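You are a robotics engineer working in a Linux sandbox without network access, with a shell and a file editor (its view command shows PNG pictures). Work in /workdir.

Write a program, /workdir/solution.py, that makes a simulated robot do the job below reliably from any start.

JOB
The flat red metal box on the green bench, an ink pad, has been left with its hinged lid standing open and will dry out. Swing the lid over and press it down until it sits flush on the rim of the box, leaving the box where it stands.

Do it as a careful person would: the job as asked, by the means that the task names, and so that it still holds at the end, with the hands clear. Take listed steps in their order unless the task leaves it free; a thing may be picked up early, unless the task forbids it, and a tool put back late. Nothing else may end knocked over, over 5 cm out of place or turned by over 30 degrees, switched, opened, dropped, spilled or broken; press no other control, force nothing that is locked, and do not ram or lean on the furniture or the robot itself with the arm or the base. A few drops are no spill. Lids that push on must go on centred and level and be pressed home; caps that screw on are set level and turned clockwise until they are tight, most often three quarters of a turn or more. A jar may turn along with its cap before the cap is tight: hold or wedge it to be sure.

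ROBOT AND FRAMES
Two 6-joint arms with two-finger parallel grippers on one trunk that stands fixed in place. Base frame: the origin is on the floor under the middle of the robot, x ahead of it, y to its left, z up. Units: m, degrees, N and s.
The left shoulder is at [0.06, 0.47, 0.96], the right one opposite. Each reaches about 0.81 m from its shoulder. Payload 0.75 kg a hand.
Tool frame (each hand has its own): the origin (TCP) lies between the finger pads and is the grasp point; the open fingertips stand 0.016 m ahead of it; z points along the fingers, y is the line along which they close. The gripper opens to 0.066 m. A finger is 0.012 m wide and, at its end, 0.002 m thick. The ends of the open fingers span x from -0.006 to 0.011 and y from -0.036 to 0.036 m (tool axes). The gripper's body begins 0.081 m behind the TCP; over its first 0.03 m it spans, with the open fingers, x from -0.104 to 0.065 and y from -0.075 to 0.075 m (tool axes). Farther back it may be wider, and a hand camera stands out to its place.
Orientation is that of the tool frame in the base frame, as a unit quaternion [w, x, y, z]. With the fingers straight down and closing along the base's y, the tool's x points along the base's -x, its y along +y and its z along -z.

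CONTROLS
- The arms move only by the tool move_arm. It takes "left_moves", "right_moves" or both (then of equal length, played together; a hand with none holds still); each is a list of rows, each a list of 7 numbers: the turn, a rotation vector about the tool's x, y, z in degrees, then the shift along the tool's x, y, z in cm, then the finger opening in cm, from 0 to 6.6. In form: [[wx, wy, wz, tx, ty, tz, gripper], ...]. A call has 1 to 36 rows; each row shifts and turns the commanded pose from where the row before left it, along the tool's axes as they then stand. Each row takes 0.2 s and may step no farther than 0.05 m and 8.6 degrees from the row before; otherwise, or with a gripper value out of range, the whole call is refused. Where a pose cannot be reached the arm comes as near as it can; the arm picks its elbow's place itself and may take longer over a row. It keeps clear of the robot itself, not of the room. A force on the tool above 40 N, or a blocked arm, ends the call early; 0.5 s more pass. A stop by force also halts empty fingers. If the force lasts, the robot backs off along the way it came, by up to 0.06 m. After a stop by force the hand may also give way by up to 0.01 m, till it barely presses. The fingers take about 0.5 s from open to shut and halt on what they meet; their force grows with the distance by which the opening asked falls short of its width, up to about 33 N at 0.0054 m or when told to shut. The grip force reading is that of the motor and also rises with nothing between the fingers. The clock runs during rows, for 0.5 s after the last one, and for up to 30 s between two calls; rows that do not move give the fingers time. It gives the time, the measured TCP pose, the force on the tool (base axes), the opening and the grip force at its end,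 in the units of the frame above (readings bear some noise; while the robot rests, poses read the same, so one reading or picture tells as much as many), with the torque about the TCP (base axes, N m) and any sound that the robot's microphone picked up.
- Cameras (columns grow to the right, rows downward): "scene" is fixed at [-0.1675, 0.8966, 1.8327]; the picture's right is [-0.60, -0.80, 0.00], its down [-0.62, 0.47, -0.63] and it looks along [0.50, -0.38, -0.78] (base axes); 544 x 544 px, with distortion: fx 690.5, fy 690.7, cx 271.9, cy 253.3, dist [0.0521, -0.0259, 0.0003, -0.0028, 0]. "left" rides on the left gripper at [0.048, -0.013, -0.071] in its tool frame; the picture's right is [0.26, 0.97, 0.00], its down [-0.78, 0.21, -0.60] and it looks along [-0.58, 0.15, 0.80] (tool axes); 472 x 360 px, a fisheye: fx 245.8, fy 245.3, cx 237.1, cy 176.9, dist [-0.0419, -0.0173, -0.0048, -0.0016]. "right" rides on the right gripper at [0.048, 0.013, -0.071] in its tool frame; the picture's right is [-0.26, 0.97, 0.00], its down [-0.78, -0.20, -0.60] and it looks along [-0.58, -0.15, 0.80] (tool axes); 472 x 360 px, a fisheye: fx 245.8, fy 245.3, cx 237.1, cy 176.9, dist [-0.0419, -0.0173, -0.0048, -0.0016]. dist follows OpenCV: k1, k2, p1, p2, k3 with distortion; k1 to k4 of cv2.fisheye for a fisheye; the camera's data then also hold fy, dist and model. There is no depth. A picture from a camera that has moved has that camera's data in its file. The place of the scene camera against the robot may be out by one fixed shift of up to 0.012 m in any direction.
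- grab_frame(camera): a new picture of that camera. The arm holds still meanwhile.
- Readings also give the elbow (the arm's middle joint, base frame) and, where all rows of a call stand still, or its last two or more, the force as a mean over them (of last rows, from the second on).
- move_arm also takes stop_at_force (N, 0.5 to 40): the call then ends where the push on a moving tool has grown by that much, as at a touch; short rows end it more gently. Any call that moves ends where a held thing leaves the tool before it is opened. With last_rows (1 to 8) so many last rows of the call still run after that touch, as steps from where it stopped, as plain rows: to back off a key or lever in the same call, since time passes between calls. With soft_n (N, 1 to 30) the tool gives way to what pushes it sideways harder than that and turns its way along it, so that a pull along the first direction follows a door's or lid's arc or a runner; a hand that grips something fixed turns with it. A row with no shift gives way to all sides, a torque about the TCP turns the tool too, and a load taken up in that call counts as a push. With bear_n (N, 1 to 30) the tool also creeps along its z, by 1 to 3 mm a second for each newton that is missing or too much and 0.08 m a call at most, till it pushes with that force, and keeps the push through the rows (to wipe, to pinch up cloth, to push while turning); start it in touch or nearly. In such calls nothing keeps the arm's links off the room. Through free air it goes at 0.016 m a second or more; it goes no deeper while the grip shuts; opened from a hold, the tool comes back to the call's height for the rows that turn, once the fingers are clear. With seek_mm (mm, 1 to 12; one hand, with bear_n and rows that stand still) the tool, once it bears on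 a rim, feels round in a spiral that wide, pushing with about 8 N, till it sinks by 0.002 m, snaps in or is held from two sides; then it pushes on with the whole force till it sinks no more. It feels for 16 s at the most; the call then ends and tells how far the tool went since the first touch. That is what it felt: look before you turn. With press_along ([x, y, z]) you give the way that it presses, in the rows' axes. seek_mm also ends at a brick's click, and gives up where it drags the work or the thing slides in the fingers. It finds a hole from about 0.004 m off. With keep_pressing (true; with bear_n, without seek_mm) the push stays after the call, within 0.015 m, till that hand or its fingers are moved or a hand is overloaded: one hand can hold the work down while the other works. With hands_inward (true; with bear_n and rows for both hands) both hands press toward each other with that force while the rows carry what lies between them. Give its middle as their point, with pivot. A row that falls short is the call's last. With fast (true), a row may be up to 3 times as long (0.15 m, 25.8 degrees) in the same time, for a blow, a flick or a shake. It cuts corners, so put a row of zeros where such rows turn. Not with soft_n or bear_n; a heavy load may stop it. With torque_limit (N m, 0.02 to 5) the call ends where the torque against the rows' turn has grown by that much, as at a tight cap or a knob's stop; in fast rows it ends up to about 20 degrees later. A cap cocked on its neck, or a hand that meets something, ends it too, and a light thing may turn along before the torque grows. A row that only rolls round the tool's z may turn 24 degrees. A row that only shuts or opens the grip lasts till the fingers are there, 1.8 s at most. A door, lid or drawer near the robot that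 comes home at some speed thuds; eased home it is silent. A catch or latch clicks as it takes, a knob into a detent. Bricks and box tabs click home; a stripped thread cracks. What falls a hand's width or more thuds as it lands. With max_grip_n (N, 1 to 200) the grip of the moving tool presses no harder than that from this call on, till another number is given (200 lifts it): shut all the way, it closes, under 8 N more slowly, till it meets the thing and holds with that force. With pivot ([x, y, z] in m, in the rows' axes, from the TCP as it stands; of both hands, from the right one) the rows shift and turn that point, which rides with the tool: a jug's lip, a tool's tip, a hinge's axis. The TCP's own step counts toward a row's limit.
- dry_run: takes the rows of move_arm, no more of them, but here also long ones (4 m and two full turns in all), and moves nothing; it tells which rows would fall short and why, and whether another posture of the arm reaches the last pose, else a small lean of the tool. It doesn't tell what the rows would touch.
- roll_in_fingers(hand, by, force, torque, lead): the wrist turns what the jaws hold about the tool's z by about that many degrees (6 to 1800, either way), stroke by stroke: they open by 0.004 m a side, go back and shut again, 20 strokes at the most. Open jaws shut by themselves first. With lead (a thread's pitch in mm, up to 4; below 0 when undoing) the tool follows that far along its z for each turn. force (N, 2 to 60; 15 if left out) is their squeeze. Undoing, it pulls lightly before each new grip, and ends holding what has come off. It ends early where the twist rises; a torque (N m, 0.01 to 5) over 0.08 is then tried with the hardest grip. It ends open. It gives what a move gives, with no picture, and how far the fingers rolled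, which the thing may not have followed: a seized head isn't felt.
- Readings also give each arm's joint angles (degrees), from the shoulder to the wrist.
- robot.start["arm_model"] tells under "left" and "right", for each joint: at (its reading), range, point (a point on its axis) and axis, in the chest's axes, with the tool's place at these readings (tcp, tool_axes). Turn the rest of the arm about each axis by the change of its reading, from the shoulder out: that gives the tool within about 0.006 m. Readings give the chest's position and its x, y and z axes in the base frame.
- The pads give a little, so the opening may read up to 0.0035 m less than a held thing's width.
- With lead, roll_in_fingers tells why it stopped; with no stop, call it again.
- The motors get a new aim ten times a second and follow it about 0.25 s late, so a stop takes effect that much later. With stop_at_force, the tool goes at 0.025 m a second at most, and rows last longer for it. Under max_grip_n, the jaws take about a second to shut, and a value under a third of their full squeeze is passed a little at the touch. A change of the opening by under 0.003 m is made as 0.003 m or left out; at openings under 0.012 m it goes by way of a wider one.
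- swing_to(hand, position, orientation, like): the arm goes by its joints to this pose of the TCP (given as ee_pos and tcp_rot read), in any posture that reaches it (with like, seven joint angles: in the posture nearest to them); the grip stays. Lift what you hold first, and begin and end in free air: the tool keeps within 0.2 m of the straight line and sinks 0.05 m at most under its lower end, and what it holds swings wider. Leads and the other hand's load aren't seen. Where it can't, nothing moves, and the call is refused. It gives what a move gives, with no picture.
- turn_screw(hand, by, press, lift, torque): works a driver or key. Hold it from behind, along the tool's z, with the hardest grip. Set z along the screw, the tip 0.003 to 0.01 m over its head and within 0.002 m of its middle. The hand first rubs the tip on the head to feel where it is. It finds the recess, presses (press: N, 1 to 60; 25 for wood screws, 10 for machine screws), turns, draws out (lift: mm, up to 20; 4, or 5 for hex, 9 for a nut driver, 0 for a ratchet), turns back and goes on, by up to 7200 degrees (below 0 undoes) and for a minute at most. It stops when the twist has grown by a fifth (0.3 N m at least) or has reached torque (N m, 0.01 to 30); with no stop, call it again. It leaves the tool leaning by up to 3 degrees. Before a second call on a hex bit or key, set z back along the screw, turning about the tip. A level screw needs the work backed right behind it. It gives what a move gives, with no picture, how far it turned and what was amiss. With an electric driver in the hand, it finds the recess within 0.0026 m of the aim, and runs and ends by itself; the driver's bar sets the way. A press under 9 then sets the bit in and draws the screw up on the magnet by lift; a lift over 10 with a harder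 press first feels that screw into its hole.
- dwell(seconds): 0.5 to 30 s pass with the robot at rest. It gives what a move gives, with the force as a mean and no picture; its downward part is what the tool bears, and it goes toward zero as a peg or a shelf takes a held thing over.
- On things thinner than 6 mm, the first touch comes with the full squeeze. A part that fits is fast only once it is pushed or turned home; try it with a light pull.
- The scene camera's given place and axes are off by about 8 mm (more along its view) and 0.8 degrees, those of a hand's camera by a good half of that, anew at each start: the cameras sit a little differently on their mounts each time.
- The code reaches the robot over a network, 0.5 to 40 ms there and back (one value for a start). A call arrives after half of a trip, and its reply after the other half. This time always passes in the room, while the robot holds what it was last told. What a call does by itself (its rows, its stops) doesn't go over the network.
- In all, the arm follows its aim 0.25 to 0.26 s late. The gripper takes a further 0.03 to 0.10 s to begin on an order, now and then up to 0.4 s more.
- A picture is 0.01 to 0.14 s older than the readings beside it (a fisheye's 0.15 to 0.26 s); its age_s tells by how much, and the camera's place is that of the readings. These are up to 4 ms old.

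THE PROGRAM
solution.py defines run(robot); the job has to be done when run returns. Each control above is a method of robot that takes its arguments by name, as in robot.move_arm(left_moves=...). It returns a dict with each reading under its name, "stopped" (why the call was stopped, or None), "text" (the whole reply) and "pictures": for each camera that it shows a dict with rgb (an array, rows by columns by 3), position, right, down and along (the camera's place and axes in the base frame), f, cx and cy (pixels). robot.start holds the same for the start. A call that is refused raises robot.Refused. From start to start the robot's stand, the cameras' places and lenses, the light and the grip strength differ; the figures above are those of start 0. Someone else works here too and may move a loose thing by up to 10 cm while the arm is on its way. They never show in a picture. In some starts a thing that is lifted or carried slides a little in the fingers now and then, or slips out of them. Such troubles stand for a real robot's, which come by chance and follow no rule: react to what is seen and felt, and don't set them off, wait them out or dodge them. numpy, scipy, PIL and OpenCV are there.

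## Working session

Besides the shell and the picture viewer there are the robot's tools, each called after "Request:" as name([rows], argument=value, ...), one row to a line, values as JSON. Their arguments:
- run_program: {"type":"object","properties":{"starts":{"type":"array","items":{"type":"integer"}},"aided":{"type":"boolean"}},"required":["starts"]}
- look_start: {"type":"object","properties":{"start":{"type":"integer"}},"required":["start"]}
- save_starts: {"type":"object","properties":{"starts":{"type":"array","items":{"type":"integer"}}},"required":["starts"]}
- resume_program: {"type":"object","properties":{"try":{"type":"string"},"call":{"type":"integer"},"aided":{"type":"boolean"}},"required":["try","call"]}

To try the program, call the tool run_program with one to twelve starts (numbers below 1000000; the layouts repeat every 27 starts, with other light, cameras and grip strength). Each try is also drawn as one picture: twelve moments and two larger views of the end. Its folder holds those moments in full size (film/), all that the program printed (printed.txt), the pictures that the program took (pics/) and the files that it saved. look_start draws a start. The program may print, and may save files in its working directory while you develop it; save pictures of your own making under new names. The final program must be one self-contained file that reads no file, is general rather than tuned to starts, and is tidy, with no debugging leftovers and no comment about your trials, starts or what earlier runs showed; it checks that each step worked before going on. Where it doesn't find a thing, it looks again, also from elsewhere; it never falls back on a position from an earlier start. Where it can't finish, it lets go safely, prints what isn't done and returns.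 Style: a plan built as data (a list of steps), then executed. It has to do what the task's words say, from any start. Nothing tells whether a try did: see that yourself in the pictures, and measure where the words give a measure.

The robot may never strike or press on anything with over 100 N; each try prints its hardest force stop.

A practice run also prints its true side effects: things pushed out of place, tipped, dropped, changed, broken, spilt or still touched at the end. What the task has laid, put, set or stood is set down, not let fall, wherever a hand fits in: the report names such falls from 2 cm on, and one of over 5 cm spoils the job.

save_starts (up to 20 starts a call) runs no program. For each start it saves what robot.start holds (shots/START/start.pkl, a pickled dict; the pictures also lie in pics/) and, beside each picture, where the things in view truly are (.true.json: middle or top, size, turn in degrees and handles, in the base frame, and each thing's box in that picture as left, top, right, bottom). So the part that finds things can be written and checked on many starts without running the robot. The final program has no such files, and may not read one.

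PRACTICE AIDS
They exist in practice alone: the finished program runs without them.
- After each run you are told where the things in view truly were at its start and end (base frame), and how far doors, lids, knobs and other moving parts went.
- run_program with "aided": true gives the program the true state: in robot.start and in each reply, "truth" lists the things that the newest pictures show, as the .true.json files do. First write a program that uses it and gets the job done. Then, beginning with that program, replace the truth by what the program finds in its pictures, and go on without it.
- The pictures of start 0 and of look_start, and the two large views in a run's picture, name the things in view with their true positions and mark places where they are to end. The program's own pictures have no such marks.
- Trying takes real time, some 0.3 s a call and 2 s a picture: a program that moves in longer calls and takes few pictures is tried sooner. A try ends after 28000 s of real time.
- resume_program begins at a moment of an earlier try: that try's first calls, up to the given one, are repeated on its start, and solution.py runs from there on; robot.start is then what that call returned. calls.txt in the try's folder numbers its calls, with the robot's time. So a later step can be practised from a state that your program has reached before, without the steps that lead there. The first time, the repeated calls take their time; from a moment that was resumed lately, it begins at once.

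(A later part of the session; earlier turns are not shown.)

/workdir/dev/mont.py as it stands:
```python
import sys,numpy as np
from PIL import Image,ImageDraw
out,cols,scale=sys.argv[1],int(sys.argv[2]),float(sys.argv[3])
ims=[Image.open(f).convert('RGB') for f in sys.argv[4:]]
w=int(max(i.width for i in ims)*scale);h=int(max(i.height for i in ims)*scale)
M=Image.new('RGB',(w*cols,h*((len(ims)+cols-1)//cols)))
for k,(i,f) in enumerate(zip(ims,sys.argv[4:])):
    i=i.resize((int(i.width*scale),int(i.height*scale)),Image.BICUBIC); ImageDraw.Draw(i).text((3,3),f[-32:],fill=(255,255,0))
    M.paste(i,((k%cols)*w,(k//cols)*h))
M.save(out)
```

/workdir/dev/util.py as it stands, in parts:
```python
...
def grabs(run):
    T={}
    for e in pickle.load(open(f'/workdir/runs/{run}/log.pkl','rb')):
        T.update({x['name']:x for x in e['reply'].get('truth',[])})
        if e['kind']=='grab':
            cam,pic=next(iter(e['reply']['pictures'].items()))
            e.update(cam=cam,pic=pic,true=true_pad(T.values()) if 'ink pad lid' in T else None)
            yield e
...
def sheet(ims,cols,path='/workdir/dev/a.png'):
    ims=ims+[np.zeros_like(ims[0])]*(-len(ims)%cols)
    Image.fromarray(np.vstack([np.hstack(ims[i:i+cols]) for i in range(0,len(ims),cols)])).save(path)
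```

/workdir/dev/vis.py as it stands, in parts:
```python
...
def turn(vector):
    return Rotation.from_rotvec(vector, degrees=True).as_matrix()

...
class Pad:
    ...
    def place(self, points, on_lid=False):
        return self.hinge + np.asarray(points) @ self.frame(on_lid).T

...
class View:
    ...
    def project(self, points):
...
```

Request:
run_program(starts=[0,1,3,10,25,12], aided=true)

```text
start 0: the program ran to its end; ended at 48 s after 31 calls; force stops 0; side effects: none; picture: runs/006_start0/film.png
truly, at the start (base frame, m): ink pad lid middle [0.58, 0.736, 0.803], turned to 110.4 degrees (shut 0.0, open 120.0); ink pad middle [0.535, 0.697, 0.765], turned -49.0 degrees
truly, at the end (base frame, m): ink pad lid middle [0.534, 0.696, 0.775], turned to -0.0 degrees (shut 0.0, open 120.0); ink pad middle [0.535, 0.697, 0.765], turned -49.0 degrees; tape strip middle [0.779, 0.68, 0.76], turned -50.0 degrees; round sticker middle [0.772, 0.758, 0.76], turned 21.0 degrees
truly, parts that move: ink pad lid turns from 0 (shut) to 120 (open) degrees: 110.4 at the start, -0 to 110.4 on the way, -0 at the end
6  28  95   9  51 -80] lid 8.0 [0.564, 0.722, 0.768] 0  
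  l t20.8 err [-2.9 -1.7 -0.5] sl 2.1 F [-1.7, -0.4, -9.3] q [-26  23  94   8  58 -79] lid 3.6 [0.564, 0.722, 0.768] 0  
  l t24.5 err [-2.3 -4.  -3.9] sl -0.4 F [-17.2, -8.4, -2.2] q [-26  22  88   0  70   0] lid 3.6 [0.564, 0.722, 0.768] 0  
  SEEN search left q0.95 angle 1.9 hinge [561. 724. 775.] tilt [0.6 3.3] head 41.6 | true 3.6 d(u,v,z) [-0.9  3.9  7.3] dyaw 1.1
-- peek
  l t27.6 err [ 2.8 -0.6  3.3] sl -0.4 F [3.6, 2.1, 6.7] q [-26  17 118   2  20  -1] lid 3.6 [0.564, 0.722, 0.768] 0  
  SEEN track left q0.94 angle 2.2 hinge [562. 712. 771.] tilt [-0.5  1.9] head 40.1 | true 3.6 d(u,v,z) [-7.7 -6.2  3. ] dyaw -0.4
  peek: the lid is still ajar by 2.2 degrees
-- press
  l t29.6 err [-1.5 -2.  -4.3] sl -0.4 F [-20.2, -8.9, -0.2] q [-25  36  76   0  68   0] lid 3.6 [0.564, 0.722, 0.768] 0  
  SEEN track left q0.96 angle 2.3 hinge [561. 721. 773.] tilt [0.8 3.2] head 41.6 | true 3.6 d(u,v,z) [-3.2  1.5  4.6] dyaw 1.1
  l t31.1 err [ 0.9 -1.  -1.1] sl 2.1 F [15.5, 7.5, -4.6] q [-25  36  76   0  68   0] lid 3.6 [0.564, 0.722, 0.768] 0  
  l t33.3 err [ 0.8 -1.4 -0.5] sl -0.4 F [1.0, 0.3, 5.3] q [-25  39  78   1  63   0] lid 3.6 [0.564, 0.722, 0.768] 0  
  l t35.6 err [ 0.9 -1.1  1. ] sl -0.4 F [4.4, 2.7, 6.1] q [-25  41  79   1  60   0] lid 3.6 [0.564, 0.722, 0.768] 0  
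  l t36.8 err [ 1.4 -1.   2.5] sl -0.4 F [3.8, 0.8, 7.5] q [-25  41  79   1  60   0] lid 2.5 [0.564, 0.722, 0.768] 0  
  l t37.9 err [ 2.  -0.7  5.5] sl -0.4 F [4.6, 1.4, 10.6] q [-25  41  79   1  60   0] lid 1.8 [0.564, 0.722, 0.768] 0  
  l t39.0 err [ 2.4 -0.5  7.3] sl -0.4 F [0.3, 0.1, 12.4] q [-25  42  79   1  59   0] lid -0.0 [0.564, 0.722, 0.768] 0 click 
  l t40.2 err [ 3.2 -0.4 11.1] sl -0.4 F [-0.2, -0.3, 16.5] q [-25  42  79   1  59   0] lid -0.0 [0.564, 0.722, 0.768] 0  
  l t42.1 err [-1.  -1.6 -3. ] sl 2.1 F [5.9, 1.6, -8.4] q [-25  40  79   1  61   0] lid -0.0 [0.564, 0.722, 0.768] 0  
  l t43.6 err [-2.3 -2.4 -3.9] sl 2.1 F [-2.7, -1.2, -9.0] q [-25  37  77   1  66   0] lid -0.0 [0.564, 0.722, 0.768] 0  
-- inspect
  l t45.6 err [ 2.6 -2.5  4.7] sl 2.1 F [15.8, 5.2, -6.8] q [-25  16 119   1  19  -1] lid -0.0 [0.564, 0.722, 0.768] 0  
  SEEN track left q0.95 angle -1.5 hinge [562. 712. 772.] tilt [-0.6  2.2] head 40.2 | true -0.0 d(u,v,z) [-7.7 -6.1  3.8] dyaw -0.3
  l t48.2 err [-2.5 -2.8  0.1] sl 2.1 F [-0.6, -0.1, -9.8] q [-26   4 113   1  38  -1] lid -0.0 [0.564, 0.722, 0.768] 0  
The lid is shut and sits flush.

start 1: the program ran to its end; ended at 48 s after 31 calls; force stops 0; side effects: none; picture: runs/006_start1/film.png
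truly, at the start (base frame, m): ink pad lid middle [0.627, 0.698, 0.803], turned to 110.4 degrees (shut 0.0, open 120.0)
truly, at the end (base frame, m): ink pad lid middle [0.581, 0.658, 0.775], turned to -0.0 degrees (shut 0.0, open 120.0); ink pad middle [0.582, 0.659, 0.765], turned -48.0 degrees; tape strip middle [0.826, 0.645, 0.76], turned -49.0 degrees; round sticker middle [0.818, 0.723, 0.76], turned 22.0 degrees
truly, parts that move: ink pad lid turns from 0 (shut) to 120 (open) degrees: 110.4 at the start, -0 to 110.4 on the way, -0 at the end
  29  96  20  42 -85] lid 3.6 [0.611, 0.684, 0.768] 0  
  l t21.4 err [-3.9 -0.6 -2.6] sl 2.1 F [-3.1, -1.1, -8.9] q [-23  24  95  17  48 -82] lid 3.6 [0.611, 0.684, 0.768] 0  
  l t24.9 err [-3.3 -0.3 -5.3] sl -0.4 F [-19.6, -7.1, -2.2] q [-20  28  79  -1  74   0] lid 3.6 [0.611, 0.684, 0.768] 0  
  SEEN search left q0.99 angle 1.7 hinge [611. 685. 779.] tilt [-2.2  3.4] head 43.1 | true 3.6 d(u,v,z) [ 0.6  0.4 11.2] dyaw 1.7
-- peek
  l t27.8 err [0.2 2.7 5.2] sl 2.1 F [14.0, 6.0, -3.4] q [-20  20 111  -2  24   1] lid 3.6 [0.611, 0.684, 0.768] 0  
  SEEN track left q0.97 angle 1.8 hinge [604. 684. 775.] tilt [-2.2  2.9] head 43.5 | true 3.6 d(u,v,z) [-5.4  4.2  6.8] dyaw 2.1
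  peek: the lid is still ajar by 1.8 degrees
-- press
  l t30.0 err [-4.9  2.3 -5.9] sl -0.4 F [-23.6, -7.6, -1.1] q [-19  43  64  -1  75   0] lid 3.6 [0.611, 0.684, 0.768] 0  
  SEEN track left q0.99 angle 2.5 hinge [608. 683. 775.] tilt [-2.1  2.2] head 42.6 | true 3.6 d(u,v,z) [-2.8  0.7  6.6] dyaw 1.3
  l t31.5 err [-1.1  1.9  0.3] sl 2.1 F [25.5, 8.8, -1.3] q [-19  42  64  -1  74   0] lid 3.6 [0.611, 0.684, 0.768] 0  
  l t33.6 err [-1.1  1.9 -2. ] sl -0.4 F [5.0, 1.2, 5.1] q [-19  45  67  -1  68   0] lid 3.6 [0.611, 0.684, 0.768] 0  
  l t35.9 err [-1.7  0.7 -0.3] sl -0.4 F [7.1, 3.8, 4.7] q [-19  47  67  -1  66   1] lid 3.6 [0.611, 0.684, 0.768] 0  
  l t37.0 err [-1.1  1.   0.8] sl -0.4 F [6.8, 2.5, 5.8] q [-19  47  68  -1  66   1] lid 3.5 [0.611, 0.684, 0.768] 0  
  l t38.2 err [-1.   1.   3.1] sl -0.4 F [5.5, 2.8, 6.5] q [-19  47  68  -1  65   1] lid 2.3 [0.611, 0.684, 0.768] 0  
  l t39.3 err [-1.1  0.8  4.7] sl -0.4 F [4.4, 2.2, 9.7] q [-19  47  68  -1  65   1] lid 0.3 [0.611, 0.684, 0.768] 0 click 
  l t40.4 err [-1.1  0.8  7.8] sl -0.4 F [-10.6, -3.3, 13.6] q [-19  47  68  -1  65   1] lid -0.0 [0.611, 0.685, 0.768] 0  
  l t42.3 err [-3.4  0.4 -3.1] sl 2.1 F [-1.9, -1.6, -9.3] q [-19  46  68  -1  67   1] lid -0.0 [0.611, 0.685, 0.768] 0  
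  l t43.9 err [-5.4 -0.5 -3.8] sl 2.1 F [-3.5, -0.6, -9.2] q [-19  42  67  -1  71   1] lid -0.0 [0.611, 0.685, 0.768] 0  
-- inspect
  l t45.8 err [ 0.9 -0.   3.5] sl 2.1 F [15.6, 4.8, -5.8] q [-19  20 112  -2  22   1] lid -0.0 [0.611, 0.685, 0.768] 0  
  SEEN track left q0.99 angle -1.6 hinge [604. 684. 774.] tilt [-2.   2.6] head 43.4 | true -0.0 d(u,v,z) [-6.2  4.1  5.7] dyaw 2.1
  l t48.4 err [-4.2 -0.9 -0.2] sl 2.1 F [-1.6, -0.8, -10.0] q [-20   9 106  -1  40   1] lid -0.0 [0.611, 0.685, 0.768] 0  
The lid is shut and sits flush.

start 3: the program ran to its end; ended at 47 s after 30 calls; force stops 0; side effects: none; picture: runs/006_start3/film.png
truly, at the start (base frame, m): ink pad lid middle [0.484, 0.065, 0.803], turned to 110.4 degrees (shut 0.0, open 120.0); ink pad middle [0.424, 0.068, 0.765], turned -93.0 degrees; module holder middle [0.591, 0.461, 0.775], turned -90.0 degrees; tape strip middle [0.59, -0.112, 0.76], turned -93.0 degrees
truly, at the end (base frame, m): ink pad lid middle [0.423, 0.068, 0.775], turned to -0.0 degrees (shut 0.0, open 120.0); ink pad middle [0.424, 0.068, 0.765], turned -93.0 degrees; tape strip middle [0.59, -0.112, 0.76], turned -93.0 degrees; module holder middle [0.591, 0.461, 0.775], turned -90.0 degrees
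truly, parts that move: ink pad lid turns from 0 (shut) to 120 (open) degrees: 110.4 at the start, -0 to 110.4 on the way, -0 at the end
 2.9] sl 2.1 F [16.3, -17.8, -2.1] q [ 47  38  75   3  59 -45] lid 73.9 [0.462, 0.066, 0.768] 0  
  SEEN track left q0.89 angle 74.9 hinge [457.  69. 772.] tilt [-2.1 -0.6] head -0.6 | true 73.9 d(u,v,z) [-4.8  2.5  4.2] dyaw 1.7
  l t21.2 err [ 2.3 -0.1  3.5] sl 2.1 F [13.3, -15.4, -3.0] q [ 53  32  88   2  51 -39] lid 3.6 [0.462, 0.066, 0.768] 0  
  l t23.0 err [-0.1  1.3  1. ] sl 2.1 F [-1.0, 2.5, -9.7] q [ 53  28  85   2  58 -39] lid 2.9 [0.462, 0.066, 0.768] 0  
  l t25.5 err [-3.1 -1.5  1.5] sl 2.1 F [-1.6, 0.5, -8.9] q [49 25 82  0 73  0] lid 2.9 [0.462, 0.066, 0.768] 0  
  SEEN search left q1.00 angle 2.5 hinge [460.  69. 770.] tilt [-2.8  0.3] head -0.9 | true 2.9 d(u,v,z) [-2.5  3.2  1.8] dyaw 1.3
-- peek
  l t28.4 err [ 1.2 -2.6  4.2] sl -0.4 F [2.3, -3.9, 8.2] q [ 48  19 115   0  20   0] lid 2.9 [0.462, 0.066, 0.768] 0  
  SEEN track left q0.97 angle 1.7 hinge [461.  69. 773.] tilt [-2.4  1.3] head -0.7 | true 2.9 d(u,v,z) [-0.7  2.8  4.6] dyaw 1.6
  peek: the lid is still ajar by 1.7 degrees
-- press
  l t30.4 err [ 0.   2.4 -0.6] sl -0.4 F [-13.7, 16.9, -1.2] q [50 40 68  0 72  0] lid 2.9 [0.462, 0.066, 0.768] 0  
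  SEEN track left q0.89 angle 7.4 hinge [451.  67. 767.] tilt [-2.4 -3.9] head -0.7 | true 2.9 d(u,v,z) [-11.1   0.6  -1. ] dyaw 1.6
  l t31.9 err [ 1.5 -0.   4. ] sl 2.1 F [14.7, -17.7, -2.9] q [50 40 69  0 72  1] lid 2.9 [0.462, 0.066, 0.768] 0  
  l t34.1 err [ 1.8 -1.3  3.6] sl -0.4 F [3.5, -4.2, 6.5] q [50 43 70  0 66  1] lid 2.9 [0.462, 0.066, 0.768] 0  
  l t36.4 err [1.5 0.6 3.6] sl -0.4 F [3.9, -3.2, 8.7] q [50 44 72  0 63  1] lid 1.1 [0.463, 0.066, 0.768] 0  
  l t37.6 err [1.4 0.6 5.9] sl -0.4 F [0.6, -0.8, 11.9] q [50 44 73  0 62  1] lid -0.0 [0.463, 0.066, 0.768] 0 click 
  l t38.7 err [1.5 0.5 9.8] sl -0.4 F [-3.1, 5.5, 16.8] q [50 44 73  0 62  1] lid -0.0 [0.463, 0.066, 0.768] 0  
  l t40.5 err [-0.8  2.3 -2.4] sl 2.1 F [1.2, -0.3, -8.0] q [51 44 72  0 64  1] lid -0.0 [0.463, 0.066, 0.768] 0  
  l t42.0 err [-0.2  1.3  0.4] sl 2.1 F [-1.3, 2.1, -8.6] q [51 41 71  0 69  1] lid -0.0 [0.463, 0.066, 0.768] 0  
-- inspect
  l t44.0 err [ 0.3 -2.7  9.5] sl 2.1 F [9.2, -11.1, -4.9] q [ 49  18 116  -1  20   1] lid -0.0 [0.463, 0.066, 0.768] 0  
  SEEN track left q0.99 angle -1.2 hinge [462.  69. 773.] tilt [-2.5  1.3] head -0.6 | true -0.0 d(u,v,z) [-1.6  3.3  4.7] dyaw 1.7
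  l t46.7 err [-2.3  2.4  4.2] sl 2.1 F [-0.6, 0.5, -10.6] q [ 49   6 111   0  38   0] lid -0.0 [0.463, 0.066, 0.768] 0  
The lid is shut and sits flush.

start 10: the program ran to its end; ended at 47 s after 30 calls; force stops 0; side effects: none; picture: runs/006_start10/film.png
truly, at the start (base frame, m): ink pad lid middle [0.546, 0.027, 0.803], turned to 110.4 degrees (shut 0.0, open 120.0); ink pad middle [0.486, 0.032, 0.765], turned -95.0 degrees; tape strip middle [0.644, -0.155, 0.76], turned -95.0 degrees; round sticker middle [0.696, -0.095, 0.76], turned -25.0 degrees
truly, at the end (base frame, m): ink pad lid middle [0.485, 0.032, 0.775], turned to -0.0 degrees (shut 0.0, open 120.0); ink pad middle [0.486, 0.032, 0.765], turned -95.0 degrees; round sticker middle [0.696, -0.095, 0.76], turned -25.0 degrees; tape strip middle [0.644, -0.155, 0.76], turned -95.0 degrees; module holder middle [0.669, 0.417, 0.775], turned -92.0 degrees
truly, parts that move: ink pad lid turns from 0 (shut) to 120 (open) degrees: 110.4 at the start, -0 to 110.4 on the way, -0 at the end
9 -1.6  3.3] sl 2.1 F [19.5, -14.7, -5.7] q [ 40  44  74  32  33 -82] lid 84.2 [0.525, 0.028, 0.768] 0  
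  SEEN track left q0.71 angle 84.6 hinge [526.  26. 765.] tilt [-0.   0.1] head -4.0 | true 84.2 d(u,v,z) [ 1.6 -1.5 -3.3] dyaw 1.2
  l t21.9 err [ 4.5 -3.1  5.8] sl 2.1 F [15.4, -12.6, -7.1] q [ 46  36  93  40  22 -87] lid 3.7 [0.525, 0.028, 0.768] 0  
  l t23.7 err [-0.6  0.3  0.3] sl 2.1 F [-2.0, 0.6, -10.2] q [ 46  30  93  32  27 -79] lid 3.7 [0.525, 0.028, 0.768] 0  
  l t27.0 err [-0.  -0.4 -1. ] sl -0.4 F [-19.3, 19.0, -3.2] q [46 41 57  0 81  0] lid 3.7 [0.525, 0.028, 0.768] 0  
  SEEN search left q0.99 angle 1.4 hinge [533.  31. 765.] tilt [-0.4  2.5] head -4.3 | true 3.7 d(u,v,z) [ 7.7  4.1 -3.3] dyaw 0.9
-- peek
  l t29.7 err [ 2.9 -3.2  4.6] sl 2.1 F [14.3, -14.3, -6.1] q [45 31 95  0 29  0] lid 3.7 [0.525, 0.028, 0.768] 0  
  SEEN track left q0.99 angle 2.0 hinge [530.  29. 765.] tilt [-0.2  1.6] head -4.2 | true 3.7 d(u,v,z) [ 4.7  1.7 -3.4] dyaw 1.0
  peek: the lid is still ajar by 2.0 degrees
-- press
  l t31.5 err [ 1.4  2.  -1.8] sl -0.4 F [-19.6, 20.7, -1.1] q [46 48 56  0 64  0] lid 3.7 [0.525, 0.028, 0.768] 0  
  SEEN track left q0.98 angle 2.5 hinge [530.  30. 763.] tilt [-0.2  1.9] head -4.2 | true 3.7 d(u,v,z) [ 4.4  2.4 -5. ] dyaw 1.0
  l t33.0 err [2.  0.1 0.1] sl 2.1 F [14.5, -14.7, -5.3] q [47 48 55  0 64  0] lid 3.7 [0.525, 0.028, 0.768] 0  
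  l t35.1 err [ 3.3 -1.4  4.7] sl -0.4 F [4.7, -3.2, 6.4] q [47 51 57  0 59  0] lid 3.7 [0.525, 0.028, 0.768] 0  
  l t37.4 err [ 1.9 -1.   7.6] sl -0.4 F [-7.0, 6.6, 11.7] q [47 52 59  0 56  0] lid 2.1 [0.525, 0.028, 0.768] 0  
  l t38.6 err [ 2.4 -1.5 11.3] sl -0.4 F [-6.2, 9.3, 13.5] q [47 52 59  0 56  0] lid 1.8 [0.525, 0.028, 0.768] 0  
  l t39.7 err [ 3.1 -2.7 13.6] sl -0.4 F [-1.6, 2.9, 16.0] q [47 52 59  0 55  0] lid -0.0 [0.525, 0.028, 0.768] 0 click 
  l t41.4 err [-0.4  0.7 -3.7] sl 2.1 F [17.2, -18.2, -6.0] q [47 52 59  0 57  1] lid -0.0 [0.524, 0.029, 0.768] 0  
  l t43.0 err [-0.6  0.5 -3.3] sl 2.1 F [-1.9, 1.1, -9.0] q [47 49 57  0 62  0] lid -0.0 [0.524, 0.029, 0.768] 0  
-- inspect
  l t44.5 err [ 1.3 -3.4  5. ] sl 2.1 F [14.1, -14.4, -5.9] q [46 31 96  0 28  0] lid -0.0 [0.524, 0.029, 0.768] 0  
  SEEN track left q0.98 angle -1.5 hinge [530.  30. 765.] tilt [-0.3  1.7] head -4.4 | true -0.0 d(u,v,z) [ 5.6  1.4 -3.3] dyaw 0.8
  l t47.1 err [-0.9  0.3  0.5] sl 2.1 F [-1.4, 1.0, -9.8] q [45 21 90  0 44  0] lid -0.0 [0.524, 0.029, 0.768] 0  
The lid is shut and sits flush.

start 25: the program ran to its end; ended at 49 s after 29 calls; force stops 0; side effects: none; picture: runs/006_start25/film.png
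truly, at the start (base frame, m): ink pad lid middle [0.556, -0.005, 0.803], turned to 110.4 degrees (shut 0.0, open 120.0); ink pad middle [0.497, 0.002, 0.765], turned -97.0 degrees
truly, at the end (base frame, m): ink pad lid middle [0.495, 0.002, 0.775], turned to -0.0 degrees (shut 0.0, open 120.0); ink pad middle [0.496, 0.002, 0.765], turned -97.0 degrees; tape strip middle [0.648, -0.191, 0.76], turned -97.0 degrees; module holder middle [0.694, 0.381, 0.775], turned -94.0 degrees
truly, parts that move: ink pad lid turns from 0 (shut) to 120 (open) degrees: 110.4 at the start, -0 to 116.4 on the way, -0 at the end
 track left q0.91 angle 116.7 hinge [538.  -3. 774.] tilt [-1.4  0.8] head -5.3 | true 116.4 d(u,v,z) [3.2 0.6 6.5] dyaw 1.6
-- swing
  l t19.6 err [4.4 0.1 4. ] sl 2.1 F [17.9, -12.0, -9.8] q [  41   45   78   61   20 -118] lid 83.1 [0.535, -0.003, 0.768] 0  
  SEEN track left q0.72 angle 83.4 hinge [538.   1. 773.] tilt [-1.   0.6] head -4.5 | true 83.0 d(u,v,z) [2.7 4.5 4.9] dyaw 2.4
  l t23.1 err [4.7 0.2 5.3] sl 2.1 F [11.0, -9.3, -10.5] q [  46   38   95   97   13 -152] lid 38.0 [0.535, -0.003, 0.768] 0  
  l t24.9 err [ 0.5  2.4 -0.2] sl 2.1 F [1.3, -1.4, -8.4] q [  47   32   96   70   14 -124] lid 38.0 [0.535, -0.003, 0.768] 0  
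  l t28.4 err [-2.2  0.4 -0.6] sl -0.4 F [-17.5, 17.8, -3.5] q [47 40 57  0 74  0] lid 38.0 [0.535, -0.003, 0.768] 0  
  SEEN search left q0.95 angle 36.7 hinge [540.  -3. 771.] tilt [-1.6  1.5] head -5.3 | true 38.0 d(u,v,z) [5.2 1.1 3.1] dyaw 1.6
-- peek
-- press
  l t30.6 err [-0.4  1.5  1. ] sl -0.4 F [-7.7, 7.6, 1.9] q [47 46 56  0 54  0] lid 38.0 [0.535, -0.003, 0.768] 0  
  SEEN track left q0.92 angle 37.8 hinge [535.  -2. 771.] tilt [-2.2  0.5] head -5.2 | true 38.0 d(u,v,z) [0.1 1.4 2.8] dyaw 1.7
  l t32.0 err [ 1.5  1.6 -0.3] sl 2.1 F [21.5, -21.5, -1.7] q [47 45 57  0 53  0] lid 38.0 [0.535, -0.003, 0.768] 0  
  l t34.2 err [ 2.4 -0.8  3.1] sl -0.4 F [3.1, -2.4, 6.0] q [47 48 60  0 48  0] lid 38.0 [0.535, -0.003, 0.768] 0  
  l t38.1 err [ 2.5 -0.6  4.9] sl -0.4 F [2.8, -2.2, 7.7] q [48 49 68 -1 38  2] lid 1.9 [0.535, -0.003, 0.768] 0  
  l t39.2 err [ 2.2 -0.7  6.8] sl -0.4 F [2.9, -2.5, 8.1] q [48 49 68 -1 38  2] lid -0.0 [0.535, -0.003, 0.768] 0 click 
  l t40.4 err [ 3.1 -1.6 10.8] sl -0.4 F [2.0, -2.0, 11.4] q [48 49 68 -1 37  2] lid -0.0 [0.535, -0.003, 0.768] 0  
  l t41.5 err [ 3.7 -2.4 14.7] sl -0.4 F [2.1, -0.3, 13.5] q [48 49 68 -1 37  2] lid -0.0 [0.535, -0.003, 0.768] 0  
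  l t43.3 err [ 0.4  1.1 -1.5] sl 2.1 F [12.6, -12.5, -8.4] q [48 48 68 -1 39  3] lid -0.0 [0.535, -0.003, 0.768] 0  
  l t44.8 err [-0.7  2.9 -3.7] sl 2.1 F [0.4, 0.2, -9.0] q [48 45 67 -1 43  3] lid -0.0 [0.535, -0.003, 0.768] 0  
-- inspect
  l t46.4 err [-0.5 -2.   2.4] sl 2.1 F [12.8, -14.8, -7.0] q [47 34 89  0 32  0] lid -0.0 [0.535, -0.003, 0.768] 0  
  SEEN track left q0.98 angle -1.6 hinge [539.  -0. 773.] tilt [-2.1  1.8] head -5.2 | true -0.0 d(u,v,z) [3.3 3.1 5. ] dyaw 1.7
  l t49.0 err [-2.5  2.  -0.9] sl 2.1 F [-0.4, -0.8, -8.5] q [47 25 82  0 48  0] lid -0.0 [0.535, -0.003, 0.768] 0  
The lid is shut and sits flush.

start 12: the program ran to its end; ended at 47 s after 31 calls; force stops 0; side effects: none; picture: runs/006_start12/film.png
truly, at the start (base frame, m): ink pad lid middle [0.475, -0.065, 0.803], turned to 110.4 degrees (shut 0.0, open 120.0); ink pad middle [0.415, -0.064, 0.765], turned -91.0 degrees; tape strip middle [0.585, -0.241, 0.76], turned -92.0 degrees; module holder middle [0.574, 0.333, 0.775], turned -88.0 degrees; torn foam tray middle [0.677, -0.397, 0.767], turned -95.0 degrees; auto-feed screwdriver middle [0.525, -0.567, 0.782], turned -141.0 degrees
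truly, at the end (base frame, m): ink pad lid middle [0.414, -0.064, 0.775], turned to -0.0 degrees (shut 0.0, open 120.0); ink pad middle [0.416, -0.064, 0.765], turned -91.0 degrees; tape strip middle [0.585, -0.241, 0.76], turned -92.0 degrees; module holder middle [0.574, 0.333, 0.775], turned -88.0 degrees
truly, parts that move: ink pad lid turns from 0 (shut) to 120 (open) degrees: 110.4 at the start, -0 to 110.4 on the way, -0 at the end
N track right q0.82 angle 80.0 hinge [456. -61. 771.] tilt [-1.2  0.7] head 3.2 | true 78.8 d(u,v,z) [1.5 3.9 2.5] dyaw 4.4
  r t21.4 err [2.9 0.  1.7] sl 2.1 F [12.1, 16.1, -5.1] q [ 53  31  90   2  49 -42] lid 3.5 [0.454, -0.065, 0.768] 0  
  r t23.1 err [ 1.2 -1.6  0.9] sl 2.1 F [-1.0, -2.5, -8.8] q [ 53  26  88   2  57 -42] lid 2.9 [0.454, -0.065, 0.768] 0  
  r t25.8 err [-1.6  0.5 -1.2] sl -0.4 F [-13.8, -14.6, -3.5] q [49 26 81  0 73  0] lid 2.9 [0.454, -0.065, 0.768] 0  
  SEEN search right q0.99 angle 2.4 hinge [458. -62. 769.] tilt [-0.2  2.4] head 3.6 | true 2.9 d(u,v,z) [4.3 3.4 1.3] dyaw 4.8
-- peek
  r t28.8 err [2.4 1.8 3.8] sl -0.4 F [4.9, 3.0, 6.3] q [ 48  20 114  -1  21   0] lid 2.9 [0.454, -0.065, 0.768] 0  
  SEEN track right q0.94 angle 1.8 hinge [459. -60. 770.] tilt [-2.3  1.2] head 2.8 | true 2.9 d(u,v,z) [4.8 4.8 1.6] dyaw 4.0
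  peek: the lid is still ajar by 1.8 degrees
-- press
  r t30.8 err [ 1.1 -1.3 -1. ] sl -0.4 F [-16.1, -19.1, -2.2] q [50 42 67  0 72  0] lid 2.9 [0.454, -0.065, 0.768] 0  
  SEEN track right q0.96 angle 1.8 hinge [463. -62. 772.] tilt [-1.   3.6] head 3.6 | true 2.9 d(u,v,z) [9.  3.3 4.3] dyaw 4.8
  r t32.0 err [-2.1  0.4 -1.5] sl -0.4 F [-16.4, -19.0, -0.8] q [50 42 66  0 73  0] lid 2.9 [0.454, -0.065, 0.768] 0  
  r t34.0 err [0.5 3.  3.4] sl -0.4 F [3.8, 5.6, 5.3] q [50 45 67  0 68  0] lid 2.9 [0.454, -0.065, 0.768] 0  
  r t36.3 err [-0.   0.2  0. ] sl -0.4 F [2.1, 3.4, 5.4] q [50 46 68  0 65  0] lid 2.9 [0.454, -0.065, 0.768] 0  
  r t37.4 err [0.4 0.8 3. ] sl -0.4 F [3.9, 3.4, 8.7] q [50 46 69  0 65  0] lid 1.9 [0.454, -0.065, 0.768] 0  
  r t38.5 err [0.5 1.3 4.9] sl -0.4 F [0.4, 1.9, 10.7] q [50 46 69  0 64  0] lid -0.0 [0.454, -0.065, 0.768] 0 click 
  r t39.6 err [0.6 1.4 8.9] sl -0.4 F [-4.1, -5.0, 15.4] q [50 46 69  0 64  0] lid -0.0 [0.454, -0.065, 0.768] 0  
  r t41.4 err [-0.4 -2.3 -3. ] sl 2.1 F [-0.9, 0.2, -8.3] q [50 45 69  0 66  0] lid -0.0 [0.455, -0.065, 0.768] 0  
  r t42.9 err [ 0.6 -1.7 -1.1] sl 2.1 F [-2.8, -3.0, -8.8] q [50 43 66  0 71  0] lid -0.0 [0.455, -0.065, 0.768] 0  
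-- inspect
  r t44.8 err [0.8 2.8 9.3] sl 2.1 F [10.7, 12.4, -5.0] q [ 48  19 113   0  22   0] lid -0.0 [0.455, -0.065, 0.768] 0  
  SEEN track right q0.92 angle -1.4 hinge [460. -60. 770.] tilt [-2.2  1.4] head 2.8 | true -0.0 d(u,v,z) [4.5 4.7 1.5] dyaw 3.9
  r t47.2 err [-1.2 -1.9  3.3] sl 2.1 F [-0.5, -2.2, -9.6] q [ 48   8 108   0  38   0] lid -0.0 [0.455, -0.065, 0.768] 0  
The lid is shut and sits flush.
```

```bash
cd /workdir && head -20 runs/006_start25/printed.txt; head -20 runs/006_start10/printed.txt; ls runs/006_start25/pics runs/006_start25/film
```

```text
-- find
  SEEN search scene q0.82 angle 110.4 hinge [541.   3. 756.] tilt [ 0.8 -0.1] head -8.0 | true 110.4 d(u,v,z) [  5.4   6.7 -11.6] dyaw -1.1
-- choose_arm
  r t4.2 err [-0.6 -1.4  9. ] sl 2.1 F [6.1, 11.6, 5.6] q [ 60 -13 105   0  86   0] lid 110.4 [0.535, -0.003, 0.768] 0  
-- survey
  l t6.9 err [-1.2  0.4 -1.1] sl -0.4 F [-9.6, 8.6, 1.4] q [46 42 57  0 74  0] lid 110.4 [0.535, -0.003, 0.768] 0  
  SEEN search left q0.95 angle 111.6 hinge [534.  -2. 769.] tilt [-2.1 -1.5] head -5.1 | true 110.4 d(u,v,z) [-1.   1.3  0.5] dyaw 1.8
-- straddle
  l t11.4 err [-3.8 -0.2 -2.6] sl -0.4 F [-19.0, 14.4, 4.5] q [ 38  52  56  39  33 -95] lid 110.4 [0.535, -0.003, 0.768] 0  
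  SEEN track left q0.99 angle 111.2 hinge [536.  -3. 775.] tilt [-1.3 -0. ] head -4.9 | true 110.4 d(u,v,z) [1.  0.5 7. ] dyaw 2.0
  l t12.9 err [-3.3 -0.6 -2.8] sl -0.4 F [-17.2, 11.4, 5.4] q [ 38  54  56  41  32 -97] lid 110.4 [0.535, -0.003, 0.768] 0  
  SEEN track left q0.98 angle 111.3 hinge [536.  -2. 775.] tilt [-1.4 -0.2] head -4.6 | true 110.4 d(u,v,z) [0.7 1.1 7. ] dyaw 2.3
  l t15.2 err [-0.1 -1.7  3.1] sl -0.4 F [-4.0, 2.5, 5.5] q [  37   58   55   46   28 -103] lid 116.4 [0.535, -0.003, 0.768] 0  
  SEEN track left q0.91 angle 116.7 hinge [538.  -3. 774.] tilt [-1.4  0.8] head -5.3 | true 116.4 d(u,v,z) [3.2 0.6 6.5] dyaw 1.6
-- swing
  l t19.6 err [4.4 0.1 4. ] sl 2.1 F [17.9, -12.0, -9.8] q [  41   45   78   61   20 -118] lid 83.1 [0.535, -0.003, 0.768] 0  
  SEEN track left q0.72 angle 83.4 hinge [538.   1. 773.] tilt [-1.   0.6] head -4.5 | true 83.0 d(u,v,z) [2.7 4.5 4.9] dyaw 2.4
  l t23.1 err [4.7 0.2 5.3] sl 2.1 F [11.0, -9.3, -10.5] q [  46   38   95   97   13 -152] lid 38.0 [0.535, -0.003, 0.768] 0  
  l t24.9 err [ 0.5  2.4 -0.2] sl 2.1 F [1.3, -1.4, -8.4] q [  47   32   96   70   14 -124] lid 38.0 [0.535, -0.003, 0.768] 0  
  l t28.4 err [-2.2  0.4 -0.6] sl -0.4 F [-17.5, 17.8, -3.5] q [47 40 57  0 74  0] lid 38.0 [0.535, -0.003, 0.768] 0  
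-- find
  SEEN search scene q0.99 angle 110.1 hinge [514.  24. 770.] tilt [ 0.4 -0.1] head -5.3 | true 110.4 d(u,v,z) [-10.4  -4.5   1.7] dyaw -0.1
-- choose_arm
  r t3.6 err [-1.3  0.5 10.1] sl 2.1 F [7.8, 11.8, 4.7] q [ 53 -13 105   0  86   1] lid 110.4 [0.525, 0.028, 0.768] 0  
-- survey
  l t6.3 err [-1.6 -0.4 -0. ] sl -0.4 F [-18.1, 17.5, -3.4] q [47 40 56  0 84  0] lid 110.4 [0.525, 0.028, 0.768] 0  
  SEEN search left q0.98 angle 111.0 hinge [526.  30. 762.] tilt [ 0.1 -0.8] head -4.1 | true 110.4 d(u,v,z) [ 0.3  2.5 -5.9] dyaw 1.1
-- straddle
  l t10.5 err [-3.9 -0.6 -1.2] sl -0.4 F [-20.8, 14.1, 0.9] q [ 36  50  54  26  48 -76] lid 110.4 [0.525, 0.028, 0.768] 0  
  SEEN track left q0.99 angle 111.3 hinge [525.  25. 766.] tilt [ 0.1 -0.4] head -4.1 | true 110.4 d(u,v,z) [ 0.6 -2.7 -2. ] dyaw 1.1
  l t12.0 err [-2.1  2.1 -1.9] sl -0.4 F [-19.8, 14.6, 3.2] q [ 36  52  54  27  47 -76] lid 110.4 [0.525, 0.028, 0.768] 0  
  SEEN track left q0.97 angle 111.5 hinge [525.  25. 766.] tilt [ 0.  -0.6] head -4.0 | true 110.4 d(u,v,z) [ 0.5 -2.6 -1.9] dyaw 1.1
  l t14.2 err [ 2.7 -2.3  5.3] sl -0.4 F [3.4, -2.7, 5.5] q [ 36  56  53  29  43 -79] lid 110.4 [0.525, 0.028, 0.768] 0  
  SEEN track left q0.85 angle 111.2 hinge [527.  25. 766.] tilt [-0.2 -0.4] head -4.1 | true 110.4 d(u,v,z) [ 1.9 -2.5 -1.9] dyaw 1.0
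-- swing
  l t18.3 err [ 3.9 -1.6  3.3] sl 2.1 F [19.5, -14.7, -5.7] q [ 40  44  74  32  33 -82] lid 84.2 [0.525, 0.028, 0.768] 0  
  SEEN track left q0.71 angle 84.6 hinge [526.  26. 765.] tilt [-0.   0.1] head -4.0 | true 84.2 d(u,v,z) [ 1.6 -1.5 -3.3] dyaw 1.2
  l t21.9 err [ 4.5 -3.1  5.8] sl 2.1 F [15.4, -12.6, -7.1] q [ 46  36  93  40  22 -87] lid 3.7 [0.525, 0.028, 0.768] 0  
  l t23.7 err [-0.6  0.3  0.3] sl 2.1 F [-2.0, 0.6, -10.2] q [ 46  30  93  32  27 -79] lid 3.7 [0.525, 0.028, 0.768] 0  
  l t27.0 err [-0.  -0.4 -1. ] sl -0.4 F [-19.3, 19.0, -3.2] q [46 41 57  0 81  0] lid 3.7 [0.525, 0.028, 0.768] 0  
runs/006_start25/film:
00_0s.png
01_0s.png
02_7s.png
03_13s.png
04_20s.png
05_25s.png
06_25s.png
07_31s.png
08_38s.png
09_43s.png
10_49s.png
11_49s.png

runs/006_start25/pics:
000_left.json
000_left.png
000_right.json
000_right.png
000_scene.json
000_scene.png
001_scene.json
001_scene.png
005_left.json
005_left.png
007_left.json
007_left.png
010_left.json
010_left.png
012_left.json
012_left.png
015_left.json
015_left.png
020_left.json
020_left.png
023_left.json
023_left.png
035_left.json
035_left.png
```

View /workdir/runs/006_start25/film.png

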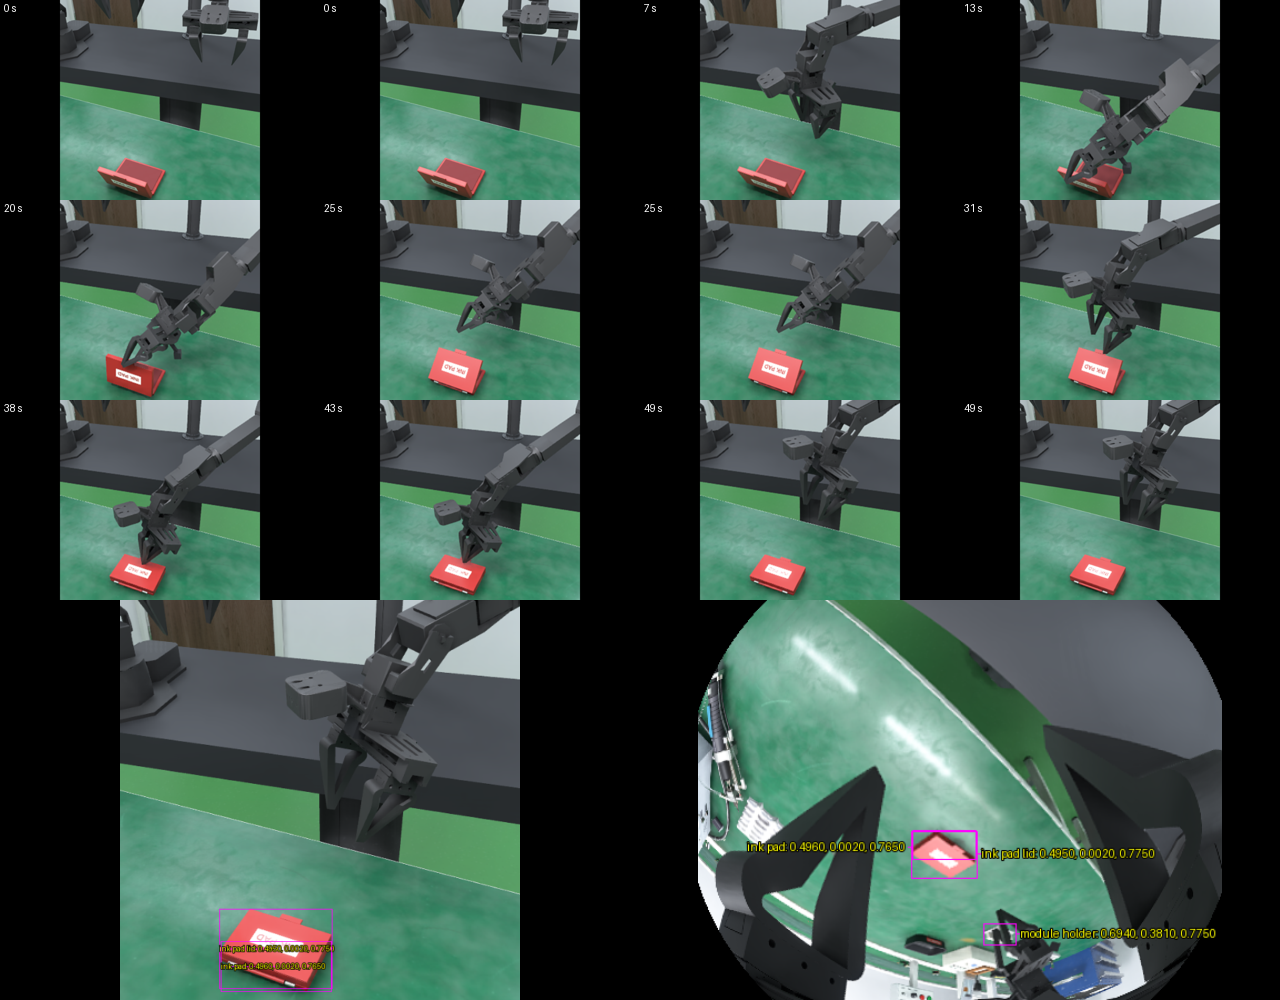

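```bash
cd /workdir && python3 dev/mont.py dev/a.png 3 1.2 runs/006_start25/pics/010_left.png runs/006_start25/pics/012_left.png runs/006_start25/pics/015_left.png && python3 dev/mont.py dev/b.png 2 1.5 runs/006_start25/film/03_13s.png runs/006_start25/film/04_20s.png
cat > dev/clear.py <<'E'
from util import *
import sys
for run in sys.argv[1:]:
  for e in grabs(run):
    if e['step'] in('straddle','swing') and e.get('pad'):
        pad=M.Pad(*e['pad']); p,R=e['tool']
        cam=np.array(e['pic']['position'])
        L=pad.axes@M.turn([0,pad.angle,0])
        f=lambda x:((x-pad.hinge)@L*1000).round()
        g=lambda x:((x-pad.hinge)@pad.axes*1000).round()
        corners=pad.place([[-0.0745,s*0.055,z] for s in(-1,1) for z in (0,0.0105)]+[[-0.0825,s*.014,0.0105] for s in (-1,1)],True)
        print(run,e['step'],round(pad.angle,1),'z',(R[:,2]@pad.axes).round(2).tolist(),'cam(lid)',f(cam),'cam(pad)',g(cam),'tips',g(p+R@[0,.033,.016]),g(p+R@[0,-.033,.016]))
        print('    corners(tool)',((corners-p)@R*1000).round().astype(int).tolist())
E
cd dev && python3 clear.py 006_start25 006_start10 005_start19
```

```text
006_start25 straddle 111.2 z [0.38, -0.64, -0.67] cam(lid) [-111.   81.  -33.] cam(pad) [ 10.  81. 115.] tips [ 66. -12. 105.] [  9. -11.  72.]
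    corners(tool) [[-26, -18, 53], [-21, -11, 59], [58, -20, -17], [64, -13, -11], [7, -6, 29], [29, -6, 11]]
006_start25 straddle 111.3 z [0.37, -0.64, -0.67] cam(lid) [-96.  79. -25.] cam(pad) [12. 79. 99.] tips [ 68. -14.  89.] [ 11. -13.  56.]
    corners(tool) [[-35, -11, 40], [-30, -5, 46], [50, -14, -30], [55, -7, -24], [-1, 1, 16], [21, 0, -2]]
006_start25 straddle 116.7 z [0.4, -0.63, -0.66] cam(lid) [-59.  80. -17.] cam(pad) [11. 80. 60.] tips [ 68. -13.  52.] [ 12. -12.  17.]
    corners(tool) [[-52, 11, 19], [-47, 17, 26], [33, 10, -51], [38, 16, -44], [-18, 23, -3], [4, 23, -21]]
006_start25 swing 83.4 z [0.39, -0.64, -0.66] cam(lid) [-83.  79. -43.] cam(pad) [-52.  79.  78.] tips [  4. -14.  70.] [-52. -13.  36.]
    corners(tool) [[-38, 24, 35], [-35, 34, 38], [47, 23, -36], [50, 32, -33], [-8, 37, 6], [14, 36, -12]]
006_start25 swing 36.7 z [0.14, -0.07, -0.99] cam(lid) [-246.   79.   78.] cam(pad) [-150.   79.  209.] tips [-73.  75. 132.] [-117.   25.  130.]
    corners(tool) [[-82, -58, 114], [-88, -54, 107], [-9, 24, 106], [-15, 28, 99], [-57, -27, 98], [-38, -7, 96]]
006_start10 straddle 111.3 z [0.23, -0.54, -0.81] cam(lid) [-131.   84.  -48.] cam(pad) [  2.  84. 140.] tips [ 58.  -4. 107.] [-5. -4. 88.]
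    corners(tool) [[-29, -7, 66], [-25, 1, 72], [64, -8, 7], [67, 1, 12], [6, 6, 44], [30, 6, 29]]
006_start10 straddle 111.5 z [0.23, -0.54, -0.81] cam(lid) [-113.   81.  -40.] cam(pad) [  4.  81. 120.] tips [61. -6. 86.] [-3. -6. 69.]
    corners(tool) [[-37, -4, 49], [-34, 5, 54], [56, -4, -11], [59, 4, -5], [-3, 10, 26], [21, 9, 11]]
006_start10 straddle 111.2 z [0.24, -0.54, -0.81] cam(lid) [-80.  77. -22.] cam(pad) [ 8. 77. 82.] tips [ 65. -10.  50.] [  1. -10.  31.]
    corners(tool) [[-54, 3, 16], [-50, 11, 21], [39, 2, -44], [42, 11, -39], [-19, 16, -7], [5, 16, -22]]
006_start10 swing 84.6 z [0.24, -0.54, -0.8] cam(lid) [-102.   77.  -43.] cam(pad) [-53.  77.  97.] tips [  4. -10.  66.] [-59. -10.  46.]
    corners(tool) [[-44, 25, 31], [-42, 35, 32], [49, 24, -29], [50, 35, -27], [-12, 36, 4], [11, 36, -12]]
006_start10 swing 1.4 z [0.07, -0.01, -1.0] cam(lid) [-151.   64.  209.] cam(pad) [-146.   64.  213.] tips [-74.  65. 130.] [-118.   16.  128.]
    corners(tool) [[-73, -62, 145], [-73, -61, 135], [1, 20, 144], [0, 21, 134], [-40, -36, 134], [-21, -15, 133]]Traceback (most recent call last):
  File "/workdir/dev/clear.py", line 5, in <module>
    if e['step'] in('straddle','swing') and e.get('pad'):
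       ~^^^^^^^^
KeyError: 'step'
```

View /workdir/dev/a.png

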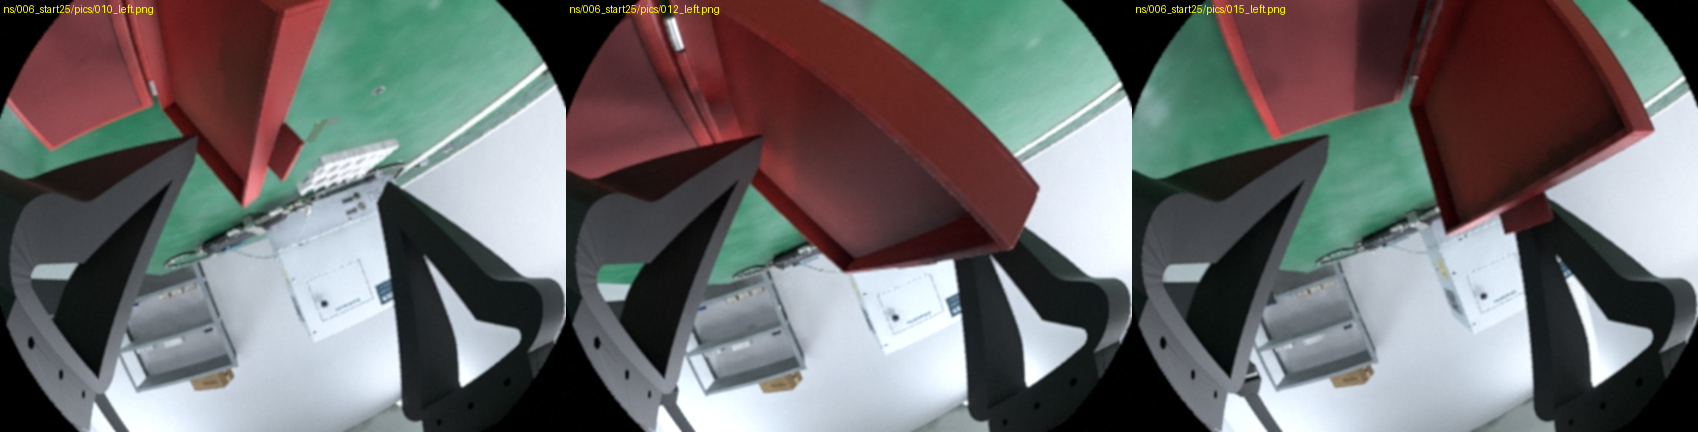

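View /workdir/dev/b.png

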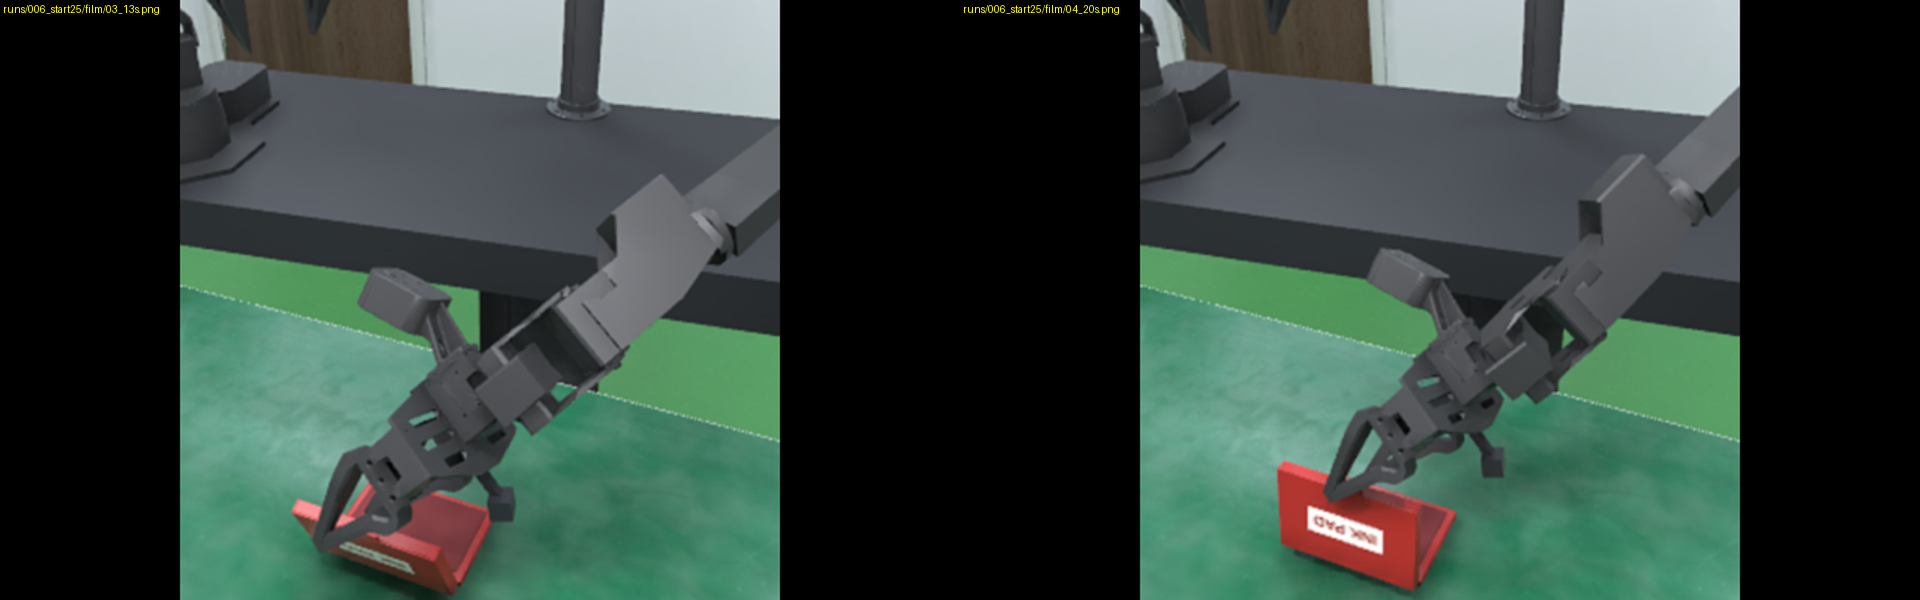

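```bash
cd /workdir/dev && cat > finger.py <<'E'
from util import *
ims=[]
for run in ('006_start25','006_start10','006_start0'):
  e=[e for e in grabs(run) if e['step']=='survey'][0]
  v=M.View(e['pic']); p,R=e['tool']
  print((np.array(e['pic']['position'])-p)@R*1000)
  for y in (0.033,-0.033):
    X,Z=np.meshgrid(np.arange(-40,40,.2)/1000,np.arange(-70,30,.2)/1000)
    P=np.stack([X,0*X+y,Z],-1).reshape(-1,3)@R.T+p
    px=v.project(P).reshape(*X.shape,2).astype(np.float32)
    im=cv2.remap((255*(e['pic']['rgb']/255)**.6).astype(np.uint8),px[...,0],px[...,1],cv2.INTER_CUBIC)
    for k in range(0,500,50): im[k,::4]=255; im[::4,min(k,399)]=255
    cv2.circle(im,(200,350),3,(255,255,0),-1); cv2.circle(im,(200,430),3,(0,255,255),-1)
    ims.append(im)
sheet(ims,4)
E
python3 finger.py
```

```text
[ 48.  -12.3 -71.2]
[ 48.  -12.1 -71.5]
[ 47.8 -12.1 -71.1]
```

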